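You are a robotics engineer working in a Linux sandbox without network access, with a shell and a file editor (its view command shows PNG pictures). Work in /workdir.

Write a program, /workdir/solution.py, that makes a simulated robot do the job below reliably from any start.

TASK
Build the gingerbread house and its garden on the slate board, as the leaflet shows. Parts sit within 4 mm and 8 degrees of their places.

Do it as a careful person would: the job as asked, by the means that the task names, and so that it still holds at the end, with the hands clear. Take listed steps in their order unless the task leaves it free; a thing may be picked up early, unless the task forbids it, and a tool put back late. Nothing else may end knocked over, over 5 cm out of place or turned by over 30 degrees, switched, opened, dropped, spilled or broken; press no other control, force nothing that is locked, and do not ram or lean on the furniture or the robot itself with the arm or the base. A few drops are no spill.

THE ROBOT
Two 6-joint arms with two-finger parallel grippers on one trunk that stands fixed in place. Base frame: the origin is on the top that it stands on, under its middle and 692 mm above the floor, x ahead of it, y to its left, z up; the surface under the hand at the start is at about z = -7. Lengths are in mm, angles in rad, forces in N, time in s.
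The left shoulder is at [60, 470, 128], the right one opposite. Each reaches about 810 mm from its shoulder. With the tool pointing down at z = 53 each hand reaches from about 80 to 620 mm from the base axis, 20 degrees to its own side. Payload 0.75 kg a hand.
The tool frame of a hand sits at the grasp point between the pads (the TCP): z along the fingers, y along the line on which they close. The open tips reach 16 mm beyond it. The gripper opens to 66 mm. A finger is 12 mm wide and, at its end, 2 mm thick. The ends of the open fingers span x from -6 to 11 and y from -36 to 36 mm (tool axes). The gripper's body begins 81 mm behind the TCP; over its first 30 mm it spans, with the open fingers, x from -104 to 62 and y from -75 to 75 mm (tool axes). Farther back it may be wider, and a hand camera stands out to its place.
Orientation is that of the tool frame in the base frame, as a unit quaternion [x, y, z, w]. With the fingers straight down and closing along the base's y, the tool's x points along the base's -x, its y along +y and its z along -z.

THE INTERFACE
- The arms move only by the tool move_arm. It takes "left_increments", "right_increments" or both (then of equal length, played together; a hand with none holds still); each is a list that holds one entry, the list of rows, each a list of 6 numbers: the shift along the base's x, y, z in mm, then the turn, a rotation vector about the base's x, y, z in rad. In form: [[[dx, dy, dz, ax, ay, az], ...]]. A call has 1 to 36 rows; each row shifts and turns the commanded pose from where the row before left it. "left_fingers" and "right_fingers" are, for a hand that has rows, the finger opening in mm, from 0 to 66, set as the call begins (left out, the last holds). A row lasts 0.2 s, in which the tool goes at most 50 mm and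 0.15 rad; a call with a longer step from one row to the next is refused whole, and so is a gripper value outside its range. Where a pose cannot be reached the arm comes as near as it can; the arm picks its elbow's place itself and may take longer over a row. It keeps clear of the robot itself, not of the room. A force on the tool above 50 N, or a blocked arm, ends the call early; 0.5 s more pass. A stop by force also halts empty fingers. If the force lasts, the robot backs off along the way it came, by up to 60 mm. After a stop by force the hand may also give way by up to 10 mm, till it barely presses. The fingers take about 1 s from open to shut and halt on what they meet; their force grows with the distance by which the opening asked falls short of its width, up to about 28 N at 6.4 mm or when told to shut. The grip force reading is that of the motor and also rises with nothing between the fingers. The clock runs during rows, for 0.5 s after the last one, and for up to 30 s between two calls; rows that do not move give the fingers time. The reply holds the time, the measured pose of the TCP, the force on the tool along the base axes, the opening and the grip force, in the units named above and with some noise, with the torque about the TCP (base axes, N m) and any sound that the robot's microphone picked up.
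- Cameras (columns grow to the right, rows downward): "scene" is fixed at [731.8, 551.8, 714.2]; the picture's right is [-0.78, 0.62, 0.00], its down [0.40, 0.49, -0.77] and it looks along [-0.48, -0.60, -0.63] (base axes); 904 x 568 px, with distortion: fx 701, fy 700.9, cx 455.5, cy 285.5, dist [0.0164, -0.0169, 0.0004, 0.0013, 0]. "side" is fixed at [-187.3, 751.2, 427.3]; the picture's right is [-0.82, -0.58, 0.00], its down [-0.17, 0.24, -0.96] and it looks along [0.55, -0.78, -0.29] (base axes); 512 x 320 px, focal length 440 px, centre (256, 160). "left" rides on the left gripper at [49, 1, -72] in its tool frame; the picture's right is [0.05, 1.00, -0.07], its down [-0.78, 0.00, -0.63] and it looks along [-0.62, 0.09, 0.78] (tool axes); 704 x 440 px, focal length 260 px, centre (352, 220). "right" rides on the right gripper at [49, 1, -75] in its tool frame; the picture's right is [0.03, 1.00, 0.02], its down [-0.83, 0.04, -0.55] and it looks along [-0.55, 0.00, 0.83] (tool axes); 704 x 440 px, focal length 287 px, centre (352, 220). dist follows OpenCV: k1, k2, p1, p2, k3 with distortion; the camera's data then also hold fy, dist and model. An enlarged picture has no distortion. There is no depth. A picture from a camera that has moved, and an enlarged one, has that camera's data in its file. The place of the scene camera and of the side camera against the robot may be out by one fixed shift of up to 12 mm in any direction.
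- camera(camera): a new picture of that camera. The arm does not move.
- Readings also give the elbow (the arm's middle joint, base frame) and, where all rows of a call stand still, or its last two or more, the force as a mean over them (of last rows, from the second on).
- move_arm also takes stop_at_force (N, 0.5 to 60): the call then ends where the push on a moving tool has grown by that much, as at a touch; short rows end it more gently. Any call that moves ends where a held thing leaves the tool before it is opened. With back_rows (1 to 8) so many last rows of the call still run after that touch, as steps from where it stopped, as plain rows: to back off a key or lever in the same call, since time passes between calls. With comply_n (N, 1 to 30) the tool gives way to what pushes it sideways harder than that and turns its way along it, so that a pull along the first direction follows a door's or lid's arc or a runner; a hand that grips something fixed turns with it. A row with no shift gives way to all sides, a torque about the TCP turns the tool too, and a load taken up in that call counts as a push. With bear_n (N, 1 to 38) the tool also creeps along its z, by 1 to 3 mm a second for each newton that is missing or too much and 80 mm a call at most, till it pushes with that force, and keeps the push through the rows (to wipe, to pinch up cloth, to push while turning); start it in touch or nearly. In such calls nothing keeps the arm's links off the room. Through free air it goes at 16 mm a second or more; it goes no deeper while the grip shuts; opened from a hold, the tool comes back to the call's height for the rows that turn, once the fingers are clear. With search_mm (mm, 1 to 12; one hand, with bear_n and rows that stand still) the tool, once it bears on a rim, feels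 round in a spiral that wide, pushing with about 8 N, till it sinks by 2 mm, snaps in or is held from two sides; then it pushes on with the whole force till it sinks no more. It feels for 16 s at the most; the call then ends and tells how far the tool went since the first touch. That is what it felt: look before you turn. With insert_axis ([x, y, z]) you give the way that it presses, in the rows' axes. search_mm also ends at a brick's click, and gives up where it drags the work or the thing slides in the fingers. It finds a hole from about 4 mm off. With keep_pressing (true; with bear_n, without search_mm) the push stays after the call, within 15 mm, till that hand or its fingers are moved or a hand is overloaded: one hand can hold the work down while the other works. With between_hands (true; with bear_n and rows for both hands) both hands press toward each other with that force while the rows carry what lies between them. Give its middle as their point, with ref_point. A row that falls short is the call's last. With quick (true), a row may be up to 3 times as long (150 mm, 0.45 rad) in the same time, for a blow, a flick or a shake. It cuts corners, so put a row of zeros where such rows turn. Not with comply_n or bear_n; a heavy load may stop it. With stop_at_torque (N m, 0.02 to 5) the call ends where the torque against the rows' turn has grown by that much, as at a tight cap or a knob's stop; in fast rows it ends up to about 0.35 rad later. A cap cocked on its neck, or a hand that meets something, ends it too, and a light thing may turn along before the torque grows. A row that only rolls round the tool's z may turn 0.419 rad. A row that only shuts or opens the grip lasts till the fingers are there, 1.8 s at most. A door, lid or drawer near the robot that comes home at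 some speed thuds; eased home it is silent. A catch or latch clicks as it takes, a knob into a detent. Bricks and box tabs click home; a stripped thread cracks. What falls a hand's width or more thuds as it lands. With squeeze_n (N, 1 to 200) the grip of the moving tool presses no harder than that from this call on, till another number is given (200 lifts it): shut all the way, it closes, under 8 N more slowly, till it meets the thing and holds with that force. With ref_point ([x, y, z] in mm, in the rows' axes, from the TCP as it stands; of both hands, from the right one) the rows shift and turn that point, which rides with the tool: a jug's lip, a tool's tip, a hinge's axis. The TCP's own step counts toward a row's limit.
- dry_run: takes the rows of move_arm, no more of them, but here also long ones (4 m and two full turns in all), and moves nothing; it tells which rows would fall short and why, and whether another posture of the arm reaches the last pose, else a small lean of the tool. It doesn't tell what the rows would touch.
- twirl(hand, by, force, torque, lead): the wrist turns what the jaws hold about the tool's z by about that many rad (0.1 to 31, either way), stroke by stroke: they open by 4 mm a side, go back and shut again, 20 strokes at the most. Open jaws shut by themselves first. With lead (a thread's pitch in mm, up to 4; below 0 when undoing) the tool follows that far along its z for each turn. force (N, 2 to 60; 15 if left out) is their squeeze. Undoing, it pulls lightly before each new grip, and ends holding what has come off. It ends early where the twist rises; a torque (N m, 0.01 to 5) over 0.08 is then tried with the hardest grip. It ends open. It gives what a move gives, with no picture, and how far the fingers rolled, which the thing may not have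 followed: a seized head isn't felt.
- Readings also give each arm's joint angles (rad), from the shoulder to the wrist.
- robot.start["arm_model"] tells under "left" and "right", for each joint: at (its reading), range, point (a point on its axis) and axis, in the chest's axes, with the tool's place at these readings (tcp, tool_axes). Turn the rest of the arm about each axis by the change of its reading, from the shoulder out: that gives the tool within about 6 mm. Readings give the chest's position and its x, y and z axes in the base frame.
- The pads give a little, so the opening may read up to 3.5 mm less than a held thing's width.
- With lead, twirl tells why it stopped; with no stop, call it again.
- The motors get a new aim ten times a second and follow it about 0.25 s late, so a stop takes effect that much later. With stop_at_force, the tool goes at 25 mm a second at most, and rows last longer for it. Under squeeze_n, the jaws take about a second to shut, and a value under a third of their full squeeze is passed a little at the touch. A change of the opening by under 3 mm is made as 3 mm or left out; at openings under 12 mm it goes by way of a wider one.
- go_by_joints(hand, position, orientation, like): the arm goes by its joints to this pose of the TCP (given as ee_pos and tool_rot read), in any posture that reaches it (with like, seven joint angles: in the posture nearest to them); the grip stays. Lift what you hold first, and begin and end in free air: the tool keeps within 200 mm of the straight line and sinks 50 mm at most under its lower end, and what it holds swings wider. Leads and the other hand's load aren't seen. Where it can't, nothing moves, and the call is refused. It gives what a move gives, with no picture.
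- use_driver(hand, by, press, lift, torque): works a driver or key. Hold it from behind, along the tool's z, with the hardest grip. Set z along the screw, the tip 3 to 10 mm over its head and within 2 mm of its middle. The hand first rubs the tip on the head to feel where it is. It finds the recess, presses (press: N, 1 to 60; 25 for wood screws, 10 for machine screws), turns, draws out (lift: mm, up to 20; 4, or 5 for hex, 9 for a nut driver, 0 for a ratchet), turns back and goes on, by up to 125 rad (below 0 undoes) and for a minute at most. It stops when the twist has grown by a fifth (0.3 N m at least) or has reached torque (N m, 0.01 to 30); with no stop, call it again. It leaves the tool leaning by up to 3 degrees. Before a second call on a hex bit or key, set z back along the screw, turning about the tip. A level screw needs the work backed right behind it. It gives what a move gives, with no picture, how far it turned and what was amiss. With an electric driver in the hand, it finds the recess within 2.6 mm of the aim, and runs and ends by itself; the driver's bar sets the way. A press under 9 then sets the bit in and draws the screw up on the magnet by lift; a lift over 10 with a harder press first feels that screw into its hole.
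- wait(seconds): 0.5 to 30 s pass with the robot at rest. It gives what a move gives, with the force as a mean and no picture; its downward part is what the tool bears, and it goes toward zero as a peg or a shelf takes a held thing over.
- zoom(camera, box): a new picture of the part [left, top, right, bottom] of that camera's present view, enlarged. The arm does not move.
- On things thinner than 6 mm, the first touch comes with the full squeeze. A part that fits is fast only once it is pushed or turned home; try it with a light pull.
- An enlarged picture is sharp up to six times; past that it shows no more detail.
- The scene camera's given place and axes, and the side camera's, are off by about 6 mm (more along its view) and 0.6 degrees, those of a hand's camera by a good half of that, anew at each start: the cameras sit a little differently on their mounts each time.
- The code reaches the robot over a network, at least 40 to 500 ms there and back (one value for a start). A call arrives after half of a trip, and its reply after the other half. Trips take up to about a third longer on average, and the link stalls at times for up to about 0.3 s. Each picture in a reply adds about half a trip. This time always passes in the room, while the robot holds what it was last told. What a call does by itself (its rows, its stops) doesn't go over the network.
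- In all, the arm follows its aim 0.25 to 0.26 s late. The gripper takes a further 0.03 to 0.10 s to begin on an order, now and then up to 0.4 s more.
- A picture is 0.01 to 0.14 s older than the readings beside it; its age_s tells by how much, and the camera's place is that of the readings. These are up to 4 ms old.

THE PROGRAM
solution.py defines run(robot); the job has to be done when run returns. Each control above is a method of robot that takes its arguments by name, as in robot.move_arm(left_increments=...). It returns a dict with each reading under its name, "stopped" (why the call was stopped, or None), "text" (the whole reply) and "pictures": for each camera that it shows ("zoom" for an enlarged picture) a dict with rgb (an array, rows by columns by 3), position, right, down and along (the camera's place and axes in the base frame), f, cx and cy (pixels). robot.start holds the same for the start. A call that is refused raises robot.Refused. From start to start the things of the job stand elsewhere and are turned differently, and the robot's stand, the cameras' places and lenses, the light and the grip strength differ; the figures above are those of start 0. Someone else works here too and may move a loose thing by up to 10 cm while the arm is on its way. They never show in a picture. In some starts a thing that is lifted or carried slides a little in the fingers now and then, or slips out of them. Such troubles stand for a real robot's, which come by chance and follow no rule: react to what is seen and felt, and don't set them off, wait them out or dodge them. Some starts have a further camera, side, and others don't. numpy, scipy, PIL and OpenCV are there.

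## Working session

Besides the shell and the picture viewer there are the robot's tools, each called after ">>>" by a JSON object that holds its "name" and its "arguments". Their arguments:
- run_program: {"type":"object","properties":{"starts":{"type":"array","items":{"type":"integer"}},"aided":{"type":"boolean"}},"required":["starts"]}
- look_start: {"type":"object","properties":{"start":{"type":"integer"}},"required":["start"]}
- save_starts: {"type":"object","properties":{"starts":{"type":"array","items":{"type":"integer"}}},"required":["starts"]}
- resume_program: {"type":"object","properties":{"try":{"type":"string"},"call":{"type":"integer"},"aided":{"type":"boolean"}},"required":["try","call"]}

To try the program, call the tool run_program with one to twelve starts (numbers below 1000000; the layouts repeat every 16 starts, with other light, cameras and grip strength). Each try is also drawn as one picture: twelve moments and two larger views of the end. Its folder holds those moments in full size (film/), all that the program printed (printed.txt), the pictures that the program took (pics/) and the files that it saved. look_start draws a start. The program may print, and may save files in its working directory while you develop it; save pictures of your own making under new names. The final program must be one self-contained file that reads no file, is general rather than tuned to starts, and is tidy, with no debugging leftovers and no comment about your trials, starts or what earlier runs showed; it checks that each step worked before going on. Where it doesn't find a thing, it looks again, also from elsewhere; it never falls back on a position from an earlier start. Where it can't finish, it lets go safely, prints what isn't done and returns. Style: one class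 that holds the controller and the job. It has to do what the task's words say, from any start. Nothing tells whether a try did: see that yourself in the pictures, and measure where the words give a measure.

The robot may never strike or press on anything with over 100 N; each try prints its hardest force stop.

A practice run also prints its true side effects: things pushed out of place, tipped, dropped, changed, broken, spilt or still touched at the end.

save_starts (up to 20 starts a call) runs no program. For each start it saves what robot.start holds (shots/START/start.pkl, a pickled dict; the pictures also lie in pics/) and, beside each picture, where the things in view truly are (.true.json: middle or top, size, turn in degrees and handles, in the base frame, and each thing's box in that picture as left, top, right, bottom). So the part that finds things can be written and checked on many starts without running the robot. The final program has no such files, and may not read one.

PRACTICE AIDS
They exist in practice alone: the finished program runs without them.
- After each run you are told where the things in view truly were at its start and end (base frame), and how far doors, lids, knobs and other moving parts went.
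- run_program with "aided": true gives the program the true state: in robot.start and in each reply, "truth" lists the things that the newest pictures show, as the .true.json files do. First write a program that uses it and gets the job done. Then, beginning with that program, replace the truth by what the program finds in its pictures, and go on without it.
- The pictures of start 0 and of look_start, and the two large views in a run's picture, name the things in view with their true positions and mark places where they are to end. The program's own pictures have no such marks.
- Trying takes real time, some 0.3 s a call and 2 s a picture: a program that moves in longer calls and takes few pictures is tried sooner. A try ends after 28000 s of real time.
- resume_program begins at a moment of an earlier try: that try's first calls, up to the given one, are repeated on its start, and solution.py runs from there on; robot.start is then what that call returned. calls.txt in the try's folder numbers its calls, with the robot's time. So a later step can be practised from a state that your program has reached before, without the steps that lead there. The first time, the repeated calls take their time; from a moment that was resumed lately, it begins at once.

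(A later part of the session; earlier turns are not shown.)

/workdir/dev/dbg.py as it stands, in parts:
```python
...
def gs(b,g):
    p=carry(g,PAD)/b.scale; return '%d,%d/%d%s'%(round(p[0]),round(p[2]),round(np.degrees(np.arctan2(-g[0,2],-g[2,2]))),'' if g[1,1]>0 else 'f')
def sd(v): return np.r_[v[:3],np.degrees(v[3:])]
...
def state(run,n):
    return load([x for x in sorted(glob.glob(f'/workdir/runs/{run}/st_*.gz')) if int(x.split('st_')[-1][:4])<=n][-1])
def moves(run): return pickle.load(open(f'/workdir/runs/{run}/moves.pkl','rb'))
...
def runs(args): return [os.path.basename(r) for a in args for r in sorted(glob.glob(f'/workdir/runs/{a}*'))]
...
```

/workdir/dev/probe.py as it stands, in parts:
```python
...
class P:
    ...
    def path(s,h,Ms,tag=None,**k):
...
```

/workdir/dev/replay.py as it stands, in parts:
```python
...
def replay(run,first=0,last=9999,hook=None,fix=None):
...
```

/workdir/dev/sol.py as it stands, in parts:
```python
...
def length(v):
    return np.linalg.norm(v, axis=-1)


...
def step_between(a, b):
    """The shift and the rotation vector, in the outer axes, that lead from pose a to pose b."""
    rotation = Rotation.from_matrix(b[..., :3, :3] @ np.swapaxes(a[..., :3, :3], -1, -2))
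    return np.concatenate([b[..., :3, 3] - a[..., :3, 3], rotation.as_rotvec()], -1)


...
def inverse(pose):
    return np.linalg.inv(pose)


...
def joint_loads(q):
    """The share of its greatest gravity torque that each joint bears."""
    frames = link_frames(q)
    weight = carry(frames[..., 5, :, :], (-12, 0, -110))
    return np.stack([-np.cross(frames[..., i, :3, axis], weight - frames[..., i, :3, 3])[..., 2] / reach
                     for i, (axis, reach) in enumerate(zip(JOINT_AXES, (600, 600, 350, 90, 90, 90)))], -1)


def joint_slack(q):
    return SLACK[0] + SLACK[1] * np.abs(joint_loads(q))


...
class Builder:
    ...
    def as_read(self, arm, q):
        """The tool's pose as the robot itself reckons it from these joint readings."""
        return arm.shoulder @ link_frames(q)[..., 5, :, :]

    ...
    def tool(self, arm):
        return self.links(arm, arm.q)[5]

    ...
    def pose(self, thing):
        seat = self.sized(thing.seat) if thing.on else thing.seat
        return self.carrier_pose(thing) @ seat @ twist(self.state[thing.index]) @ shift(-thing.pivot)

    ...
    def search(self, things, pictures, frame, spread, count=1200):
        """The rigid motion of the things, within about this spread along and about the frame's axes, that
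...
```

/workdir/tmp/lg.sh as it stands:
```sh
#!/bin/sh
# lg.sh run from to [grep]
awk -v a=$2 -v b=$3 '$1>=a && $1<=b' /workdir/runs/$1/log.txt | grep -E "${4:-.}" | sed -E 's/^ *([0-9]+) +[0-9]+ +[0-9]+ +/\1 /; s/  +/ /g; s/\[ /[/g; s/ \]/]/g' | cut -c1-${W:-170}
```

View /workdir/tmp/m.png

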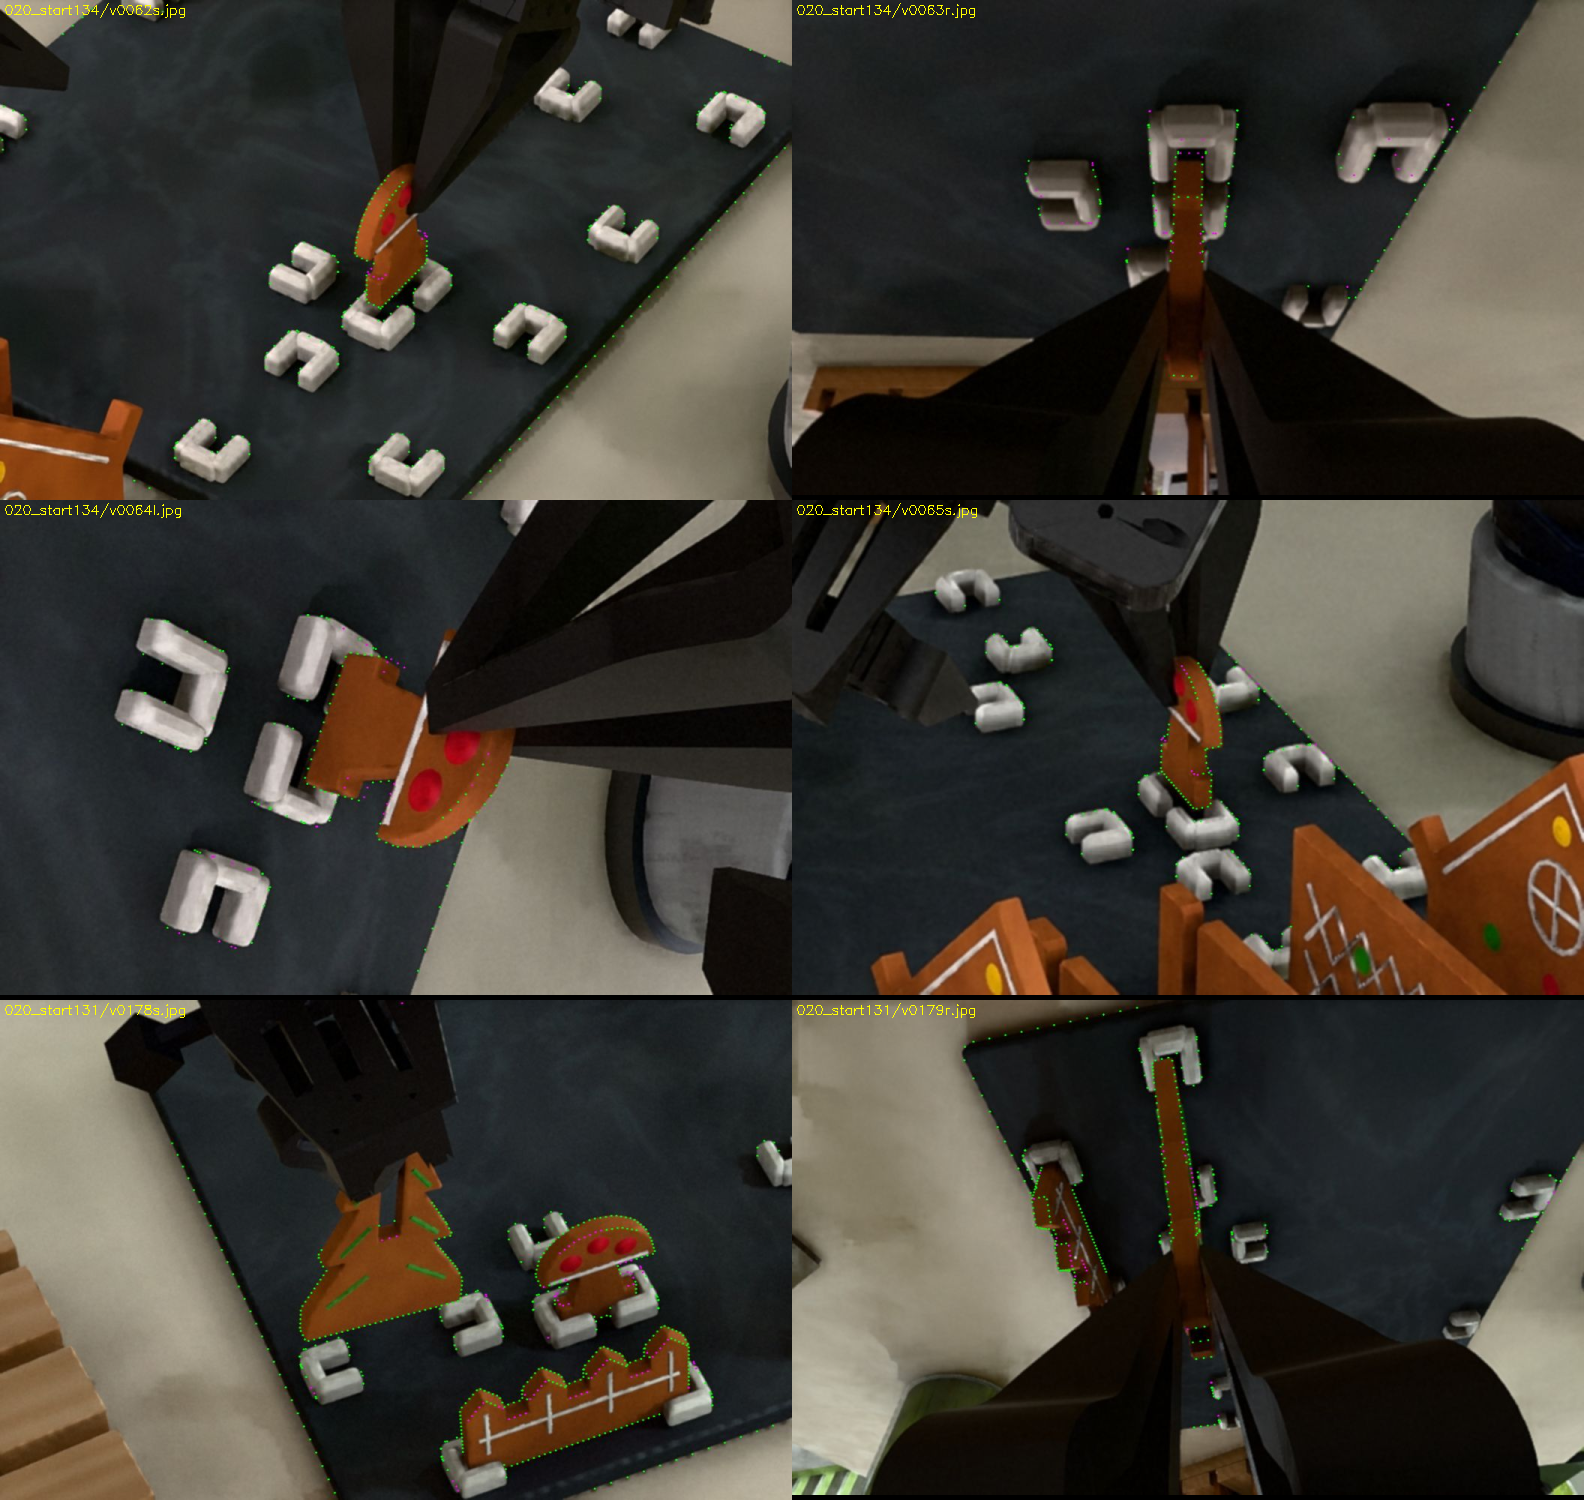

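```bash
cd /workdir && for r in runs/01[1-7]_* runs/020_*; do n=$(grep -c ' PLAN' $r/log.txt 2>/dev/null); echo "$r plans $n $(grep -E 'HALT|left the tool|SOUND|JUMP [a-z ]* \*' $r/log.txt 2>/dev/null| sed -E 's/^ *([0-9]+) +[0-9]+ +[0-9]+ +/\1 /; s/  +/ /g' | cut -c1-150 | head -3 | tr '\n' ';')"; done; tail -25 runs/014_start111/log.txt | cut -c1-200; cat src/60_find.py
```

```text
runs/011_start101 plans 2 
runs/011_start111 plans 2 
runs/012_start101 plans 1 
runs/012_start111 plans 1 
runs/013_start101 plans  
runs/013_start111 plans  
runs/014_start101 plans 6 
runs/014_start111 plans 14 494 HALT t: 658.1;RuntimeError: an arm was stopped: stopped in row 5 (right hand): the held thing left the tool; the commanded pose is now the measured one;
runs/015_start112 plans 8 
runs/015_start115 plans 8 
runs/015_start116 plans 17 
runs/015_start119 plans 8 
runs/016_start113 plans 15 
runs/016_start116 plans 13 
runs/016_start120 plans 13 
runs/016_start127 plans 17 
runs/017_start120 plans  
runs/020_start128 plans 16 530 JUMP gable * [ -2.2 -0.8 -14.6 0.1 -0.9 0. ];
runs/020_start130 plans 17 
runs/020_start131 plans 8 
runs/020_start133 plans 22 483 JUMP gable * [20.1 0.8 0.1 -0.3 0.2 0.5];
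runs/020_start134 plans 14 
runs/020_start135 plans 25 
runs/020_start137 plans 14 
runs/020_start138 plans 14 
  File "/workdir/dev/sol.py", line 1608, in build
    self.carry_out(self.next_plan())
    ~~~~~~~~~~~~~~^^^^^^^^^^^^^^^^^^
  File "/workdir/dev/dbg.py", line 52, in carry_out
    super().carry_out(p)
    ~~~~~~~~~~~~~~~~~^^^
  File "/workdir/dev/sol.py", line 1596, in carry_out
    self.grasp(arm, plan.part, grip)
    ~~~~~~~~~~^^^^^^^^^^^^^^^^^^^^^^
  File "/workdir/dev/sol.py", line 1532, in grasp
    self.steer(arm, shift(36 * Z) @ pose @ inverse(self.pose(part)) @ self.tool(arm))
    ~~~~~~~~~~^^^^^^^^^^^^^^^^^^^^^^^^^^^^^^^^^^^^^^^^^^^^^^^^^^^^^^^^^^^^^^^^^^^^^^^
  File "/workdir/dev/dbg.py", line 34, in steer
    d=step_between(s.tool(arm),tool); r=super().steer(arm,tool,*a,**k)
                                        ~~~~~~~~~~~~~^^^^^^^^^^^^^^^^^
  File "/workdir/dev/sol.py", line 1215, in steer
    self.play([(arm, self.rows_for(arm, way[1:] + arm.q - way[0]))], touching)
    ~~~~~~~~~^^^^^^^^^^^^^^^^^^^^^^^^^^^^^^^^^^^^^^^^^^^^^^^^^^^^^^^^^^^^^^^^^
  File "/workdir/dev/dbg.py", line 26, in play
    try: super().play(moves,*t,**o)
         ~~~~~~~~~~~~^^^^^^^^^^^^^^
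  File "/workdir/dev/sol.py", line 1189, in play
    raise RuntimeError("an arm was stopped: %s" % (reply["stopped"] or "out of reach"))
RuntimeError: an arm was stopped: stopped in row 5 (right hand): the held thing left the tool; the commanded pose is now the measured one

    # ----------------------------------------------------------------------------------------- finding

    def find_board(self, pictures):
        """Finds the board by its clips, and fits the arms' and cameras' errors to where they show."""
        clips = self.board.shape.clips
        matches = [match_clips(picture, clips, self.table + SLAB + 6) for picture in pictures]
        matches = [match for match in matches if match]
        groups = [[b for b in matches if abs(a.place - b.place) < 130 and abs(np.angle(a.factor / b.factor)) < 0.4]
                  for a in matches]
        matches = max(groups, key=lambda group: sum(len(match.found) for match in group), default=[])
        if sum(len(match.found) for match in matches) < 10:
            return False
        place, factor = np.mean([(match.place, match.factor) for match in matches], 0)
        self.put(self.board, shift((place.real, place.imag, self.table)) @ turn(2, np.angle(factor)), ON_TABLE)
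        self.loosen(self.board.index, ON_TABLE[1])
        prior = self.state
        for tolerance in (100, 30, 10, 5, 3, 3):
            tracks = []
            for match in matches:
                picture = match.picture
                picture.pose = self.lens_pose(picture.camera, picture.q)
                points = np.repeat(carry(self.model(self.board), clips[match.found]), 2, 0)
                axes = np.tile(picture.pose[:3, :2].T, (len(match.found), 1))
                track = Record(thing=self.board, picture=picture, points=points,
                               normals=unit(np.cross(axes, points - picture.pose[:3, 3])))
                self.linearise(track)
                track.offsets = dot(np.repeat(match.pixels, 2, 0) - track.pixels, track.across)
                track.weights = 0.25 / (1 + (track.offsets / tolerance) ** 2)
                tracks.append(track)
            self.state, covariance = self.correct(prior, tracks)
        self.covariance = covariance
        self.fuse_each([match.picture for match in matches], [self.board])
        for picture in pictures:
            picture.pose = self.lens_pose(picture.camera, picture.q)
        return True

    def find_camera(self, camera):
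        """Works out how a fixed camera truly sits, from the known things in its view."""
        things = [thing for thing in self.things if thing.shape.stuff.any()]
        picture = self.snap(camera.name, self.outline_points(self.board), 110)
        if picture:
            motion, _ = self.search(things, [picture], picture.pose, 3.5 * CAMERA_ERRORS * (0, 0, 1, 1, 1, 1), 5000)
            camera.mount = inverse(motion) @ picture.pose
            self.forget(camera.index, CAMERA_ERRORS * (0.2, 0.2, 1, 0.1, 0.1, 1))
            lever = np.cross(np.eye(3), carry(inverse(camera.mount), self.middle(self.board)))
            orbit = np.r_[-lever.T, np.eye(3)] * CAMERA_ERRORS[3]
            self.covariance[np.ix_(camera.index, camera.index)] += orbit @ orbit.T
            camera.sound = bool(self.fuse([picture], things)) and self.matches(things) > 150

    def find_again(self, thing, pictures):
        """Looks for a known thing, with all that it carries, near to where it was."""
        if not self.knows(thing):
            return False
        pose, views = self.pose(thing), self.best_views(pictures, thing, 6)
        motion, score = self.search([thing] + self.riders(thing), views, pose, 2 * ON_TABLE[1], 4000)
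        if score > 0.4:
            self.put(thing, motion @ pose, ON_TABLE)
        return score > 0.4

    def fuse_each(self, pictures, things):
        """Fuses pictures that were taken at different stands of the arms."""
        for picture in pictures:
            self.fuse([picture], things)
            for arm in self.arms:
                self.forget(arm.index[24:], JOINT_NOISE)

    def unhidden(self, picture):
        """A mask, eight times coarser than the picture, of where no arm is in the way."""
        if not hasattr(picture, "clear"):
            pixels = np.stack(np.meshgrid(*(np.arange(0, n + 8, 8) for n in picture.size)), -1)
            rays = np.insert((pixels - picture.centre) / picture.f, 2, 1, axis=-1).reshape(-1, 3)
            hidden = self.behind_robot(picture.pose[:3, 3], carry(picture.pose, 3000 * rays), picture.stands)
            picture.clear = ~ndimage.binary_dilation(hidden.reshape(pixels.shape[:2]))
        return picture.clear

    def level_map(self, pictures, images, cell, height):
        """The mean of the images over a level grid at this height, from those pictures that see it."""
        points, total, count = map_points(cell, self.table + height), 0.1, 0.4
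        for picture, image in zip(pictures, images):
            pixels, depth = project(picture, points)
            seen = in_frame(picture, pixels, depth, 1) & pick(self.unhidden(picture), pixels / 8)
            total, count = total + seen * pick(image, pixels), count + seen
        return (total / count).astype(np.float32)

    def likely_poses(self, layers, cell, reach, turns, count):
        """The level poses at which templates fit their maps best. Each layer is a map and a function that
        gives the signed distance of points (x, y) from the thing's section at that height."""
        span = np.arange(-(reach // cell), reach // cell + 1) * cell
        grid = np.stack(np.meshgrid(span, span, indexing="ij"), -1)
        scores = []
        for yaw in turns:
            score = 0
            for image, section in layers:
                distance = section(grid @ turn(2, yaw)[:2, :2])
                inside, around = distance <= 0, (distance > 3) & (distance < 18)
                kernel = inside / max(inside.sum(), 1) - 0.6 * around / around.sum()
                score = score + cv2.filter2D(image, -1, kernel.astype(np.float32), borderType=cv2.BORDER_CONSTANT)
            scores.append(score / len(layers))
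        scores = np.array(scores)
        peaks = np.argwhere((scores == ndimage.maximum_filter(scores, (5, 9, 9), mode="wrap")) & (scores > 0.25))
        peaks = peaks[np.argsort(-scores[tuple(peaks.T)])[:count]]
        return [(scores[k, i, j], shift((*(MAP_LOW + (i * cell, j * cell)), self.table)) @ turn(2, turns[k]))
                for k, i, j in peaks]

    def find_rack(self, rack, pictures):
        """Finds a rack as a brown oblong of its size; whatever stands in it moves with it."""
        half = rack.shape.high[:2] * self.scale
        images = [cv2.morphologyEx(brownness(picture, 0.3), cv2.MORPH_CLOSE, np.ones((7, 7))) for picture in pictures]
        layers = [(self.level_map(pictures, images, 5, height * self.scale) ** 2, lambda xy: (np.abs(xy) - half).max(-1))
                  for height in (3, RACK_TOP)]
        before = self.pose(rack) if self.riders(rack) else None
        others = [self.middle(other) for other in self.racks if other is not rack and self.knows(other)]
        results = []
        for fit, pose in self.likely_poses(layers, 5, 175, np.arange(36) * np.pi / 36, 8):
            if any(length(pose[:3, 3] - other) < 110 for other in others) or len(results) == 3:
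                continue
            if before is not None and pose[:3, 0] @ before[:3, 0] < 0:
                pose = pose @ turn(2, np.pi)
            self.put(rack, pose, ON_TABLE)
            motion, score = self.search([rack] + self.riders(rack), self.best_views(pictures, rack, 5), pose,
                                        (16, 16, 0, 0, 0, 0.1), 800)
            results.append((score + fit, score, motion @ pose))
        _, score, pose = max(results, key=lambda result: result[0], default=(0, 0, before))
        if pose is not None:
            self.put(rack, pose, ON_TABLE)
        return score > 0.2

    def knows(self, thing):
        return among(thing, self.things)

    def best_views(self, pictures, thing, count):
        """Those of the pictures that show the most of the thing."""
        points = carry(self.model(thing), self.random.uniform(thing.shape.low, thing.shape.high, (60, 3)))

        def worth(picture):
            pixels, depth = project(picture, points)
            seen = in_frame(picture, pixels, depth) & pick(self.unhidden(picture), pixels / 8)
            return (seen * np.minimum(picture.f / np.maximum(depth, 50), 1.5)).mean()
        return [picture for picture in sorted(pictures, key=worth, reverse=True)[:count] if worth(picture) > 0.1]

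    def read_rack(self, rack, parts, pictures):
        """Works out which of the parts stands in which slot of the rack, and where along it. Gives the
        lead of that reading over the next best one."""
        slots = [self.pose(rack) @ self.sized(shift((0, y, RACK_FLOOR))) for y in rack.shape.slots]
        kinds = sorted({part.kind for part in parts})
        standing_in = {}
        for _ in range(3):
            scores, poses = np.zeros((len(slots), len(parts))), {}
            for (i, base), kind in itertools.product(enumerate(slots), kinds):
                things, self.trial.shape = self.things, self.shapes[kind]
                self.things = [thing for thing in things if thing is not standing_in.get(i)
                               and (standing_in or thing.on is not rack)]
                self.put(self.trial, base, IN_SLOT)
                tracks = [track for picture in pictures for track in self.outlines(picture, [self.trial], 400)]
                self.things = things
                offsets = np.arange(-30, 30.1, 0.75)
                tries = base @ shift(np.outer(offsets, X))
                fits = self.outline_scores(tracks, tries @ inverse(base), 1.3) - 0.25 * np.abs(offsets)
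                poses[i, kind] = tries[fits.argmax()]
                scores[i, [part.kind == kind for part in parts]] = fits.max() - 0.35 * sum(len(t.cues) for t in tracks)
            rows, columns = linear_sum_assignment(-scores)
            settled = all(i in standing_in and standing_in[i].kind == parts[j].kind for i, j in zip(rows, columns))
            standing_in = {i: parts[j] for i, j in zip(rows, columns)}
            for i, part in standing_in.items():
                self.put(part, poses[i, part.kind], IN_SLOT, on=rack)
            if settled:
                break
        return min(scores[i, j] + scores[k, m] - scores[i, m] - scores[k, j] for (i, j), (k, m)
                   in itertools.combinations(zip(rows, columns), 2) if parts[j].kind != parts[m].kind)

    def find_candy(self, pictures):
        """Finds the candy stick as a strip of red and white stripes."""
        candy, half = self.candy, np.array([62, 5]) * self.scale
        images = [stripiness(picture) for picture in pictures]
        results = []
        for lift in (0, 8, 18, 28):
            layer = self.level_map(pictures, images, 4, lift + CANDY_RADIUS), lambda xy: (np.abs(xy) - half).max(-1)
            for fit, pose in self.likely_poses([layer], 4, 88, np.arange(36) * np.pi / 36, 1):
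                propped = self.gap_around(candy, pose) < 0
                if propped or not lift:
                    results.append((fit, shift(lift * Z) @ pose, PROPPED if propped else LYING))
        if not results:
            return False
        _, pose, play = max(results, key=lambda result: result[0])
        pivot = candy.shape.middle * self.scale
        self.put(candy, pose, play, pivot=pivot)
        views = self.best_views(pictures, candy, 6)
        motion, score = self.search([candy], views, pose @ shift(pivot), play[1])
        self.put(candy, motion @ pose, play, pivot=pivot)
        self.fuse_each(views, [candy])
        self.dbg = [round(float(r[0]), 2) for r in results], round(float(score), 2)
        return score > 0.3

    def gap_around(self, part, pose):
        """How far the part at this pose would keep from the other known things."""
        centres = carry(pose, part.shape.rim[:, :3] * self.scale)
        return min((shape_distance(thing.shape, carry(inverse(self.model(thing)), centres)) - part.shape.rim[:, 3]).min()
                   for thing in self.things if thing is not part)

    def known_mask(self, picture):
        """The pixels that known things take up."""
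        mask = np.zeros(picture.size[::-1], np.uint8)
        for thing in self.things:
            pixels, depth = project(picture, carry(self.model(thing), thing.shape.edges[:, 0]))
            if (depth > 30).any():
                cv2.fillConvexPoly(mask, cv2.convexHull(pixels[depth > 30].astype(np.int32)), 1)
        return cv2.dilate(mask, np.ones((9, 9))) > 0

    def find_leaflet(self, pictures):
        """Finds the leaflet on its stand by its grid of dark prints: its place, turn, lean and size."""
        self.remove(self.leaflet)
        around = np.array([(0, 0, 0), (-50, 0, -22), (50, 0, -22), (-48, 0, 24), (0, 0, -42)])
        spots = (np.array(PRINTS)[:, None] + around).reshape(-1, 3)
        shades = [np.where(self.known_mask(picture), np.nan, cv2.GaussianBlur(picture.tones[..., 1], (0, 0), 3.5))
                  for picture in pictures]

        def rate(tries):
            poses = shift(tries[:, :3]) @ turn(2, tries[:, 3]) @ turn(0, -tries[:, 4])
            points, scores = carry(poses, spots * tries[:, 5, None, None]), np.zeros(len(tries))
            for picture, shade in zip(pictures, shades):
                near = np.flatnonzero(in_frame(picture, *project(picture, points[:, ::3 * len(around)])).any(1))
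                pixels, depth = project(picture, points[near].reshape(-1, len(PRINTS), len(around), 3))
                seen = (in_frame(picture, pixels, depth) & pick(self.unhidden(picture), pixels / 8)).all(-1)
                light = pick(shade, pixels)
                darker = (light[..., 1:].min(-1) + light[..., 1:].mean(-1)) / 2 - light[..., 0]
                scores[near] += np.nansum(seen * np.clip(np.tanh(darker) - 0.2, -0.3, 1), 1)
            return scores

        tries = self.random.uniform((300, -600, self.table, -2.5, 0.4, 0.93),
                                    (760, 600, self.table, -0.65, 0.4, 1.1), (60000, 6))
        for share in np.geomspace(1, 0.15, 14):
            scores = np.concatenate([rate(some) for some in np.array_split(tries, len(tries) // 5000 + 1)])
            best = tries[np.argsort(-scores)[:int(100 * share ** 2) + 8]]
            noise = self.random.normal(size=(25 * len(best), 6)) * (18, 18, 0, 0.08, 0.05, 0.04) * share
            tries = np.r_[best, np.repeat(best, 25, 0) + noise]
        self.leaflet.matched, self.leaflet.fit = scores.max(), best[0]
        if scores.max() > 6:
            self.leaflet.shape = leaflet_shape(best[0, 4], best[0, 5] / self.scale)
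            self.put(self.leaflet, shift(best[0, :3]) @ turn(2, best[0, 3]), ON_TABLE)

    def find_rest(self, pictures):
        """Finds the small wooden rest that came with the candy stick."""
        self.remove(self.rest)
        half = self.rest.shape.high[:2] * self.scale - 2
        images = [brownness(picture, 0.3) * ~self.known_mask(picture) for picture in pictures]
        low = self.level_map(pictures, images, 4, 8) - self.level_map(pictures, images, 4, 70)
        for fit, pose in self.likely_poses([(low, lambda xy: (np.abs(xy) - half).max(-1))], 4, 68, np.arange(24) * np.pi / 24, 1):
            if fit > 0.42:
                self.put(self.rest, pose, ON_TABLE)

    def map_room(self, pictures):
        """Maps whatever else stands on the table: that is where the ground is neither bare nor under a known
        thing. The wary map takes all of it to be tall; the lean one leaves out what the cameras see through."""
        ground = map_points(ROOM_CELL, self.table)
        heights = (np.arange(60) + 0.5) * ROOM_CELL
        cells = (ground[:, :, None] + np.outer(heights[heights < TALLEST], Z)).astype(np.float32)
        apart = np.full(ground.shape[:2], np.inf)
        for thing in self.things:
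            local = carry(inverse(self.model(thing)), ground + Z * (self.middle(thing)[2] - self.table))
            apart = np.minimum(apart, np.maximum(thing.shape.low - local, local - thing.shape.high).max(-1))
        plain, empty = np.zeros((2,) + cells.shape[:3])
        for picture in pictures:
            patches, known = bare_patches(picture), self.known_mask(picture)
            pixels, depth = project(picture, ground[(apart > 12) & (apart < 36)])
            of_table = np.bincount(pick(patches, pixels[in_frame(picture, pixels, depth)]), minlength=patches.max() + 1) > 25
            pixels, depth = project(picture, cells)
            seen = in_frame(picture, pixels, depth, 1) & pick(self.unhidden(picture), pixels / 8)
            plain += seen * pick(np.where(known, 0.3, np.where(patches > 0, 1, -0.4)), pixels)
            empty += seen * pick(np.where(known, 0.5, np.where(of_table[patches] & (patches > 0), 1, -0.25)), pixels)
        plates = (ground[..., 0] < 180) & (np.abs(ground[..., 1]) > 325)
        post = length(ground[..., :2] - (-7, 0)) < 56
        unknown = (apart > 14) & ~ndimage.binary_dilation(plates | post, iterations=4)
        footing = ndimage.binary_opening((plain[..., :3].mean(-1) < 0) & unknown, np.ones((3, 3)))
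        footing = ndimage.binary_dilation(footing, iterations=2) & unknown
        filled = ndimage.binary_opening(footing[..., None] & (empty < 0.2), np.ones((2, 2, 2)))
        rooted = ndimage.binary_propagation(filled & (cells[..., 2] < 40), mask=ndimage.binary_dilation(filled, iterations=2))
        pole = length(ground[..., None, :2] - np.outer(10 - 0.266 * heights, X[:2])) < 22
        self.rooms, self.skylines = [], []
        for skyline in (footing * TALLEST, ((filled & rooted) * (cells[..., 2] - self.table)).max(-1), 0):
            skyline = skyline + 10.0 * plates + 105.0 * post
            skyline[:, [0, -1]] = TALLEST
            self.skylines.append(skyline)
            distances = ndimage.distance_transform_edt((heights > skyline[..., None]) & ~pole)
            self.rooms.append((distances.astype(np.float32) - 0.5) * ROOM_CELL)
        self.room = self.rooms[0]
```

```bash
cd /workdir && tmp/lg.sh 014_start111 482 494; tmp/lg.sh 020_start134 634 680 | grep -v travel; tmp/lg.sh 020_start128 38 80 | grep -E 'PLAN|DONE|fingers'
```

```text
482 fuse ['r'] ca:8/0.50/3.5
483 set_fingers right 6 gap 34.7 q [1.05 -0.35 2.46 -0.33 1.44 1.41]
484 travel right 10 gap 23.7 q [0.22 -0.02 2.31 -0.07 1.15 -0.28]
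485 fuse ['r'] ca:96/0.99/0.5
486 grasp r [-2.5 -1.4 -9.7] left [0. -1.2 0.4 -0.1 -0.1 -0.2] P 0.3
487 grasp r [-6.1 -4.9 -20.4] left [-0.3 -0.3 1.1 0.1 0. -0.1] P 0.1
488 settle r [-3.1 -2. -8.3] left [-2.6 -0.9 -2.8 -0.1 0.2 -0.1] P 27.7
489 settle r [-2.6 -0.9 -2.8] left [-2.8 -1. -3.3 -0.1 0.3 -0.1] P 27.1
490 settle r [-2.8 -1. -3.3] left [-2. -0.9 -2.6 -0.2 0.5 -0.1] P 31.8
491 settle r [-2. -0.9 -2.6] left [-2.3 -0.9 -3.1 -0.2 0.6 -0.1] P 31.5
492 set_fingers right 6 gap 19.2 q [0.22 0.05 2.39 -0.08 1. -0.27]
493 grasp r [0. 0. 6.] left [1.5 0.1 3.8 0. -0.3 -0.] P -5.9
494 HALT t: 658.1
494 Traceback (most recent call last):
634 fuse sc93 ri83 le97 si82 | to:95/0.88/0.2 lo:19/0.89/0.1 up:30/0.87/0.1 si:173/0.87/0.1 ga:118/0.94/0.2 ga:98/0.89/0.2 ro:349/0.85/0.3 ro:531/0.94/0.8
634 DONE roof panel [0.3 -0.3 0.4 0.1 0.3 -0.3] misfit 0.18
634 PLAN candy stick -> candy 4.2 room 0 r-15,10/0f end 6 0
636 set_fingers right 1 gap 65.9
637 fuse ri90 | na:107/0.93/1.3 ca:124/0.90/0.0
638 set_fingers right 1 gap 23.7
640 fuse ri95 | na:130/0.97/0.1 ca:118/0.96/0.2
641 grasp r [0.6 -1. -10.6] left [0.2 -1. 0.5 -0.1 -0.4 -0.1] P -0.0
642 grasp r [0.1 -1. -23.5] left [-0.2 -0.2 -0.5 0.1 -0.3 -0.2] P 1.1
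643 settle r [-0.2 -0.2 -3.5] left [-1.2 -0.8 -0.4 0.1 -0.2 -0.] P -1.0
644 pressure_after r [-1.2 -0.8 -2.] left [-1.1 -0.7 -0.5 -0.2 0.1 -0.] P -3.8
645 pressure_after r [-1.2 -0.7 -2.2] left [-0.1 0.3 0.3 -0.1 0.2 -0.1] P -0.2
646 pressure_after r [-0.1 0.3 -1.3] left [0.3 0.5 1.2 0.1 -0.1 -0.1] P 0.1
647 set_fingers right 1 gap 10.4
648 set_fingers right 1 gap 10.4
649 grasp r [0. 0. 6.] left [2. 1.5 3.4 0.3 -0.4 -0.2] P -10.1
650 grasp r [2. 1.5 32.7] left [1.5 0.5 2.5 0. -0.3 -0.2] P -11.3
656 fuse sc97 ri91 le78 si75 | ca*:314/0.94/0.9 ga:40/0.80/0.1 ga:6/1.00/0.0 ro:393/0.75/0.1 ro:358/0.95/0.0
657 set_down r [0.6 1.8 -6.3] left [0.3 -1.4 -4.3 -0.3 0.2 -0.] P -7.9
658 set_down r [0.3 -1.4 -11.3] left [-1. -0.3 -0.4 -0.4 0.1 0.2] P -8.9
659 set_down r [-1. -0.3 -6.4] left [-1. 0.9 0.3 0. -0. 0.1] P -3.8
663 fuse sc95 ri91 le77 si74 | ca*:319/0.88/1.6 ga:37/0.84/0.1 ga:21/1.00/0.0 ro:367/0.74/0.0 ro:366/0.95/0.0
664 pressure_after r [-0.9 0.9 -3.] left [-0.5 0.4 -2.5 0. 0.1 -0.] P -7.8
665 pressure_after r [-0.5 0.4 -4.5] left [-0.5 0.1 -0.9 0. 0.1 -0.] P -5.4
666 pressure_after r [-0.5 0.1 -1.9] left [-0.5 0.1 -1.9 0. 0.1 -0.] P -5.1
670 fuse sc73 ri89 le91 si73 | ca*:324/0.92/0.5 ga:35/0.86/0.1 ga:19/0.95/0.1 ro:221/0.65/0.0 ro:348/0.95/0.0
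671 set_fingers right 1 gap 20.4
672 withdraw r [0.1 -0. 8.] left [0.2 0.4 1.1 0.2 -0.1 0.] P -0.2
673 withdraw r [0.5 0.3 35.1] left [-0.5 -0. 1.3 0.4 -0. -0.] P -1.6
677 fuse sc95 ri93 le94 si80 | ga:40/0.93/0.0 ga:28/0.93/0.0 ro:174/0.89/0.1 ro:237/0.95/0.0 ca:372/0.95/0.8
677 DONE candy stick [0.7 -0.2 0.3 0.2 -0.1 -0.2] misfit 0.21
679 TOLD All parts are in their places.
38 PLAN candy stick -> table 2.3 room 0 r-15,9/0f end 0 0
41 set_fingers right 1 gap 23.7
50 set_fingers right 1 gap 10.6
51 set_fingers right 1 gap 10.6
74 set_fingers right 1 gap 19.6
80 DONE candy stick [-0.9 1. -0.8 -0. -0. -0.2] misfit 0.39
80 PLAN toadstool -> toads 0.9 room 0 r0,35/0 end 0 0
```

```bash
cd /workdir && for r in runs/01[4-6]_* runs/020_*; do echo "$(basename $r) $(grep -E 'fuse' $r/log.txt | sed -nE 's/^ *([0-9]+) .* ([a-z]{2})\*:([0-9]+)\/([0-9.]+)\/([0-9.]+).*/\1 \2 \4 \5/p' | awk '$4>3.5{printf "%s%s:%s(%s) ",$1,$2,$4,$3}')"; done
cat > tmp/t4.py <<'E'
import sys; sys.path[:0]=['/workdir/dev','/workdir/tmp']
from replay import *
def hook(b,e,P,r):
    for a in b.arms:
        if a.held:
            x=b.state[a.held.index]
            if length(x[:3])>3 and getattr(a.held,'said',0)<e['n']-60: a.held.said=e['n']; print(run,e['n'],a.held.kind,sd(x),'pivot',a.held.pivot,gs(b,inverse(b.pose(a.held))@b.tool(a)))
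for run in runs(['020_start131','020_start128','020_start135']): replay(run,hook=hook,last=700)
E
python3 tmp/t4.py
```

```text
014_start101 
014_start111 143lo:4.6(0.97) 175lo:11.7(0.93) 290si:5.4(0.90) 394ga:3.7(0.94) 
015_start112 
015_start115 
015_start116 249up:4.0(0.91) 374si:7.1(0.91) 403si:6.4(0.87) 
015_start119 
016_start113 
016_start116 
016_start120 
016_start127 325si:5.9(0.92) 728ca:3.9(0.73) 
020_start128 437si:5.6(0.88) 530ga:14.7(0.84) 
020_start130 
020_start131 181lo:9.4(0.93) 
020_start133 187lo:3.9(0.93) 483ga:20.0(0.82) 539ga:3.9(0.86) 593ro:7.2(0.82) 
020_start134 
020_start135 227lo:3.8(0.91) 532ga:3.7(0.86) 
020_start137 
020_start138 
020_start131 177 lower tree half [ 1.6 -0.2 -8.4  0.1  6.4  0.1] pivot [-8.3  0.  64.3] -11,74/-16
020_start128 433 side wall [ 0.1 -0.  -6.5  0.3 -0.4  0.1] pivot [ 0.6  0.  61.8] 1,71/-20f
020_start135 223 lower tree half [ 1.6 -0.  -2.5 -0.  -4.2 -0.6] pivot [-7.   0.  62.2] -9,68/-16f
020_start135 528 gable [ 1.   0.4 -3.7  0.  -0.8  0.1] pivot [ -1.5  -0.  106.3] -2,115/21f
```

```bash
cd /workdir; cat > tmp/t5.py <<'E'
import sys,re; sys.path[:0]=['/workdir/dev','/workdir/tmp']
from dbg import *
import collections
A=collections.defaultdict(list); ALL=[]
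for run in runs(sys.argv[1:]):
    kind=None; seq=[]
    for l in open(f'/workdir/runs/{run}/log.txt'):
        m=re.search(r'PLAN (\w+)',l)
        if m: kind=m[1]; seq=[]
        m=re.search(r'(pressure_after|set_down|settle) \w \[(.*?)\] left \[(.*?)\] P (\S+)',l)
        if m and (seq or m[1]=='set_down'): seq.append((m[1],np.array(m[2].split(),float),np.array(m[3].split(),float),float(m[4]),int(l.split()[0])))
        if ('DONE' in l or 'TOLD' in l) and seq:
            p=[s for s in seq if s[0]=='pressure_after']; ups=[s[4] for s in seq[3:] if s[0]=='set_down' and s[1][2]>1]
            if p:
                lat=[length(s[2][:2]) for s in p[:2]]; ALL.append(lat[0]); A[kind].append((len(ups),max(s[3] for s in seq)))
                if ups or max(lat)>1.9 or 'TOLD' in l: print(run,p[0][4],kind,np.array(lat),'ups',ups,'Pmax %.1f'%max(s[3] for s in seq),'TOLD' in l)
            seq=[]
print(np.percentile(ALL,[50,90,97]))
for k,v in A.items(): v=np.array(v); print(k,len(v),(v[:,0]>0).sum(),np.percentile(v[:,1],[50,90,100]))
E
python3 tmp/t5.py 016 020
```

```text
016_start113 139 fence [0.9 0.9] ups [143] Pmax 5.9 False
016_start113 633 candy [1.2 1.4] ups [636, 643] Pmax 3.0 True
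016_start116 304 upper [0.6 0.4] ups [321] Pmax 5.9 False
016_start120 451 gable [2. 1.] ups [] Pmax 5.8 True
016_start120 469 gable [0.9 1.2] ups [] Pmax 3.7 True
016_start127 595 candy [0.5 0.6] ups [597, 604, 613] Pmax 3.0 True
016_start127 631 candy [0.9 1.4] ups [634, 645, 650] Pmax 3.3 True
016_start127 674 candy [0.9 1.1] ups [676] Pmax 1.4 True
020_start128 538 gable [0.7 0.8] ups [554, 565] Pmax 8.8 False
020_start130 508 side [0.6 0.6] ups [511] Pmax 6.4 True
020_start133 198 lower [1.5 0.6] ups [202] Pmax 4.0 False
020_start133 1035 upper [1.9 1.4] ups [] Pmax 8.4 True
[0.7 1.4 1.7]
toadstool 12 0 [0.8 2.5 4.5]
fence 24 1 [2.  5.  6.4]
lower 25 1 [1.7 6.2 8.6]
upper 24 1 [1.1 4.  8.4]
side 23 1 [1.2 4.2 7.7]
gable 22 1 [1.7 5.  8.8]
roof 38 0 [0.4 1.6 3. ]
candy 11 4 [0.9 3.3 5.3]
```

```bash
cd /workdir && W=120 tmp/lg.sh 020_start128 537 584; W=120 tmp/lg.sh 020_start130 507 512;  W=120 tmp/lg.sh 020_start133 197 203; tmp/lg.sh 020_start133 926 1200 'PLAN|DONE|TOLD|INSPECT|JUMP'
```

```text
537 fuse sc88 ri84 le79 si81 | ga*:541/0.84/0.7 bo:567/0.97/0.1 lo:172/0.89/0.1 lo:87/0.87/0.1 up:407/0.91/0.1 up:185/0.
538 pressure_after l [-1. -0.8 -6.] left [0. -0.7 -0.5 -0.2 -0.1 0.1] P -4.9
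539 pressure_after l [0. -0.7 -4.] left [-0.8 -0.2 0.2 -0. 0.1 -0.1] P -5.4
540 pressure_after l [-0.8 -0.2 -8.] left [-0.9 0.1 -1.3 0.1 0.2 0.2] P -2.8
541 pressure_after l [-0.9 0.1 -9.4] left [-2.1 0.8 -0.4 0.3 0.2 0.1] P 1.2
542 pressure_after l [-2.1 0.8 -8.5] left [-1.5 0. -2.3 0.2 0.1 0.2] P -3.9
543 set_down l [-1.5 0. -6.3] left [-1.7 -0.1 -0.5 0.3 0.2 0.] P -0.6
547 fuse sc83 ri79 le78 si82 | ga*:431/0.82/1.1 bo:527/0.97/0.0 lo:170/0.89/0.1 lo:81/0.85/0.0 up:401/0.90/0.1 up:187/0.
548 settle l [-2.5 0.4 -2.] left [-2.1 -1.6 1. -0.3 0.2 0.1] P -5.4
549 settle l [-2.1 -1.6 1.] left [-1.4 -0.8 0.5 -0. -0.1 0.1] P -4.9
550 settle l [-1.4 -0.8 0.5] left [-1.6 -0.8 0.4 0. -0.1 0.2] P -5.6
551 settle l [-1.6 -0.8 0.4] left [-1.6 -0.8 0.4 0. -0.1 0.2] P -5.6
552 pressure_after l [-1.6 -0.8 -5.1] left [-2.7 -0. -1.5 0.3 0.3 -0.2] P 3.9
553 pressure_after l [-2.7 -0. -1.5] left [-1.9 -0.4 -1.3 0.2 0.2 0.1] P 4.3
554 set_down l [-1.9 -0.4 5.2] left [-2.2 -0.2 -1. 0.2 0.1 0.2] P -6.1
558 fuse sc88 ri87 le81 si77 | ga*:418/0.85/1.4 bo:529/0.88/0.1 lo:170/0.89/0.3 lo:81/0.86/0.3 up:401/0.94/0.2 up:184/0.
559 settle l [-2.6 0.1 -2.9] left [-1.3 -0.6 2.8 0.1 0.1 -0.] P -4.7
560 settle l [-1.3 -0.6 2.8] left [-0.9 -0.7 0.9 -0.1 -0. 0.1] P -5.1
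561 pressure_after l [-0.9 -0.7 -4.6] left [-1.6 0.9 -2.5 0.2 0.2 -0.] P 5.7
562 pressure_after l [-1.6 0.9 -2.5] left [-1.9 1.3 -2.6 0.6 0.3 -0.2] P -5.1
563 pressure_after l [-1.9 1.3 -6.1] left [-2.8 2.6 -5. 1.1 0.5 -0.4] P 7.9
564 pressure_after l [-2.8 2.6 -5.] left [-1.9 2.1 -5.2 1. 0.3 -0.3] P 8.8
565 set_down l [-1.9 2.1 4.8] left [-1.4 0.8 -2.3 0.3 0.4 0.3] P -4.0
569 fuse sc85 ri86 le69 si83 | ga*:433/0.65/2.8 bo:531/0.97/0.1 lo:172/0.87/0.1 lo:83/0.87/0.1 up:394/0.94/0.1 up:189/0.
570 settle l [-2.2 2. -5.9] left [-2. 1.3 1.5 -0.3 -0. 0.1] P -7.6
571 settle l [-2. 1.3 1.5] left [-2.2 1.7 2.4 -0.1 -0. -0.1] P -8.0
572 settle l [-2.2 1.7 2.4] left [-1.7 0.6 3.8 -0.2 -0.1 -0.1] P -9.0
573 settle l [-1.7 0.6 3.8] left [-1. -0.9 2.2 -0.1 0.1 0.] P -9.5
574 pressure_after l [-1. -0.9 -3.3] left [-0.5 0.2 3.2 -0.2 -0.3 0.1] P -0.7
575 pressure_after l [-0.5 0.2 -0.3] left [-0.8 -0.8 2.7 -0.4 0. -0.] P -9.7
576 pressure_after l [-0.8 -0.8 -4.7] left [-0.6 -0.2 -0.9 -0.1 0.1 0.1] P -1.4
577 pressure_after l [-0.6 -0.2 -8.3] left [-1.3 0.7 5. -0.5 -0.1 0.] P -1.3
578 pressure_after l [-1.3 0.7 -2.4] left [-0.7 -0. 1.6 0. -0.1 0.] P -9.2
579 pressure_after l [-0.7 -0. -5.8] left [-0.4 -0.5 2.7 0.1 -0.1 0.1] P 1.8
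580 pressure_after l [-0.4 -0.5 -0.3] left [-0.6 0. -0.5 0.2 0.2 0.1] P -1.3
584 fuse sc87 ri77 le77 si77 | ga*:327/0.70/0.3 bo:484/0.96/0.1 lo:138/0.87/0.1 lo:107/0.88/0.1 up:344/0.96/0.1 up:233/0
507 fuse sc96 ri71 le85 si92 | si*:595/0.87/0.7 bo:338/0.88/0.1 lo:114/0.96/0.1 up:94/0.99/0.1
508 pressure_after r [0.2 0.2 -3.8] left [0.6 0. 0.5 0.1 0. 0.3] P 1.0
509 pressure_after r [0.6 0. -1.8] left [0. -0.6 -1.4 -0.1 0.2 0.2] P 5.6
510 pressure_after r [0. -0.6 -1.4] left [-0.3 0. -0.3 0. 0.1 -0.1] P 6.4
511 set_down r [-0.3 0. 7.4] left [0.7 -1.3 2.1 0.1 -0.2 -0.2] P -9.6
197 settle r [1. 0.1 0.7] left [0.1 0.8 0.7 0.2 -0.1 -0.1] P -7.3
198 pressure_after r [0.1 0.8 -3.6] left [0.7 1.3 -0.2 -0.1 -0. -0.] P -1.3
199 pressure_after r [0.7 1.3 -2.5] left [0.1 0.6 -0.6 -0. 0.1 0.1] P -0.1
200 pressure_after r [0.1 0.6 -3.] left [0. 0.3 -1.6 -0.1 0.1 0.] P 4.0
201 pressure_after r [0. 0.3 -1.6] left [-0.2 0. -1.5 -0.2 0.2 0.] P 3.6
202 set_down r [-0.2 0. 8.5] left [0.6 0.2 -0.1 -0.3 -0. -0.1] P -11.5
926 INSPECTED [13.7 -1.1 0.2 -0.3 -0. -0.1] True
926 DONE roof panel [13.7 -1.1 0.2 -0.3 -0. -0.1] misfit 3.43
926 PLAN roof panel -> roof 3.1 room 0 r65,62/60 end 1 14
967 JUMP upper tree half [0.7 3.9 2.2 -1.2 -5. -0.8]
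967 INSPECT roof panel 0.00
983 JUMP upper tree half [-2.1 -4.6 -1.1 -7. -1.7 -0.9]
998 INSPECTED None False
998 DONE roof panel [358.2 -113. -109.8 0. -51.4 51.3] misfit 93.69
998 INSPECT upper tree half 1.83
1003 JUMP upper tree half [0.2 0.2 4.5 -10. -7.8 6.4]
1008 INSPECTED [0.3 0.2 4.6 -10. -7.8 6.6] True
1008 PLAN upper tree half -> upper 2.1 room 0 r-14,43/-20 end 0 0
1044 JUMP lower tree half [2.7 1.9 6.5 -0.2 -7.1 5.]
1052 TOLD Trouble: a part that was in its place has shifted
1056 INSPECT lower tree half 1.52
1061 JUMP lower tree half [3.7 1.1 4.7 -0.1 -9.5 1.8]
1066 INSPECTED [3.7 1.1 4.7 -0.1 -9.5 1.9] True
1066 PLAN lower tree half -> lower 0.2 room 0 l-10,66/0 end 0 0
1101 DONE lower tree half [0.2 -0.4 0.5 -0. 0.1 -0.1] misfit 0.16
1101 PLAN upper tree half -> upper 2.2 room 0 r-14,43/-20 end 0 0
1144 DONE upper tree half [0.3 -0.3 0. -0.2 0. -0.] misfit 0.10
1144 TOLD Trouble: no roof panel can be got at
1176 TOLD Trouble: no roof panel can be got at
```

```bash
cd /workdir && cat > tmp/t6.py <<'E'
import sys,re; sys.path[:0]=['/workdir/dev','/workdir/tmp']
from dbg import *
for run,a,z in (('020_start128',532,562),('020_start130',508,522)):
  b=state(run,a)
  for m in moves(run):
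    if a<=m['n']<=z and m['who']=='steer':
        arm=b.arms[m['arm']=='right']; q=m['q']; cmd=b.as_read(arm,m['cmd'])
        free=step_between(b.as_read(arm,q+m['effort']-SAG*joint_loads(q)),cmd)-m['lead']
        print(m['n'],'qerr',np.round((m['goal']-q)*1e3).astype(int),'eff/slack',m['effort']/joint_slack(q),'leaderr',sd(free)[:3])
E
python3 tmp/t6.py
```

```text
532 qerr [  0   1 -15   0   6   1] eff/slack [ 1.1 -0.1  1.   1.2 -1.1  3.9] leaderr [ 0.6 -2.  -0.1]
533 qerr [ 0  0  0 -3 -3  3] eff/slack [-0.9 -0.3  0.8 -0.9 -1.1  0.4] leaderr [ 0.5 -0.1 -1.2]
538 qerr [-2 -1  4  1 -6 -1] eff/slack [-0.4 -0.1  1.  -1.2 -1.1 -0.9] leaderr [-1.2 -0.5  1.5]
539 qerr [-1 -1  0 -1  1 -1] eff/slack [-0.6 -0.3  1.  -0.9 -1.   0.5] leaderr [-0.6  0.1  0.7]
540 qerr [-1  0  4 -1 -1 -5] eff/slack [ 2.   0.4  1.2 -1.3 -1.  -0.5] leaderr [-4.  -0.7  4.9]
541 qerr [-3 -3  4  3  3 -8] eff/slack [ 0.4  1.3  1.6 -2.6 -1.6 -2.6] leaderr [-3.1  1.3 10.3]
542 qerr [-3 -1  8  3 -5 -7] eff/slack [ 2.   0.1  1.2 -1.3 -1.1 -2. ] leaderr [-4.9 -1.   4.3]
543 qerr [-3  1 -1  3  5 -7] eff/slack [-0.4  0.9  1.3 -2.  -1.5 -1.2] leaderr [-1.9  0.7  7.3]
548 qerr [-4 -1  1 -4 -2 -6] eff/slack [-0.4 -0.3  1.2  0.6 -0.2  0.1] leaderr [-3.5 -1.2  4.4]
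549 qerr [-4 -1  1  4 -2 -7] eff/slack [ 1.  -0.1 -0.2 -0.8 -0.2 -0.2] leaderr [-4.1 -0.9  5.7]
550 qerr [-5 -1  1  6 -2 -9] eff/slack [ 1.2 -0.3 -0.2 -0.8 -0.4 -0.3] leaderr [-3.8 -0.7  2.7]
551 qerr [-5 -1  1  6 -2 -9] eff/slack [ 2.2 -0.3 -0.2 -0.7 -0.6 -0.5] leaderr [-5.  -1.   2.5]
552 qerr [-4  1  2  1  4 -3] eff/slack [-1.8  1.9  2.8 -0.2 -0.6 -0.7] leaderr [-0.1 -1.2 23.8]
553 qerr [-4  1  2  3  0 -8] eff/slack [-1.9  2.   2.4 -0.5  1.3 -3.8] leaderr [ 0.2 -1.1 24.3]
554 qerr [ -5  -2   5   4  -2 -10] eff/slack [-1.  -0.4 -1.4  0.8  0.7  1.6] leaderr [-3.   1.2  2.7]
559 qerr [-3  0 -8  2 11 -7] eff/slack [-2.  -0.1  1.  -1.5 -0.7 -3.4] leaderr [-0.4  0.5  3.7]
560 qerr [-3 -1 -1  3 -1 -6] eff/slack [-0.2 -0.2 -1.2  0.   0.2  0.6] leaderr [-2.2  0.3  2.2]
561 qerr [-2 -2  9 -1 -3  0] eff/slack [-2.2  2.3  3.  -0.3 -0.8 -1.9] leaderr [ 0.9 -0.5 25.5]
562 qerr [-2  0  4  1  6 -1] eff/slack [-0.5 -0.2  1.7 -0.7  0.  -1.1] leaderr [-1.4  0.2  7.6]
508 qerr [ -3   0  -2   5   2 -10] eff/slack [-0.9  1.2  1.7  1.4 -1.1  1.8] leaderr [2.  1.5 3.8]
509 qerr [ -3   2   2   6  -1 -10] eff/slack [-0.1  2.3  1.9  0.6 -0.8  2.7] leaderr [2.8 2.2 9.2]
510 qerr [ 0  0  1  2 -1  0] eff/slack [1.  2.4 1.8 0.4 0.2 0.4] leaderr [ 3.4  2.8 11.3]
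511 qerr [-2 -8  2 -5  2  5] eff/slack [-0.1 -1.2 -1.9  0.7  1.1  1.6] leaderr [-0.2 -3.4 -1.3]
516 qerr [ 0 -3  6  4  2  3] eff/slack [ 1.   1.3  1.7  0.5 -0.9  1.1] leaderr [ 0.6 -0.2  2.7]
517 qerr [ 0  1  5 -2  9  4] eff/slack [-0.4  1.6  1.6  0.6  1.4  0.3] leaderr [0.5 1.  3.7]
518 qerr [ 0 -1  5 -9  4  8] eff/slack [-1.7  0.9  2.1  0.3  2.   0.7] leaderr [0.7 1.5 3.9]
519 qerr [ 0  3  2 -1  8  0] eff/slack [-0.5  1.7  2.2 -2.3 -0.3 -3.4] leaderr [0.3 2.5 5. ]
520 qerr [ 0  1  2 -1  6  4] eff/slack [ 0.7  1.4  1.8 -1.6  2.  -3.6] leaderr [0.9 1.4 3.3]
521 qerr [0 2 3 0 4 4] eff/slack [ 1.7  1.6  1.7 -1.   2.1 -2.1] leaderr [1.9 1.  3.8]
522 qerr [0 2 3 0 4 4] eff/slack [ 1.1  1.6  1.9 -1.8  2.  -2.7] leaderr [1.4 1.7 4.5]
```

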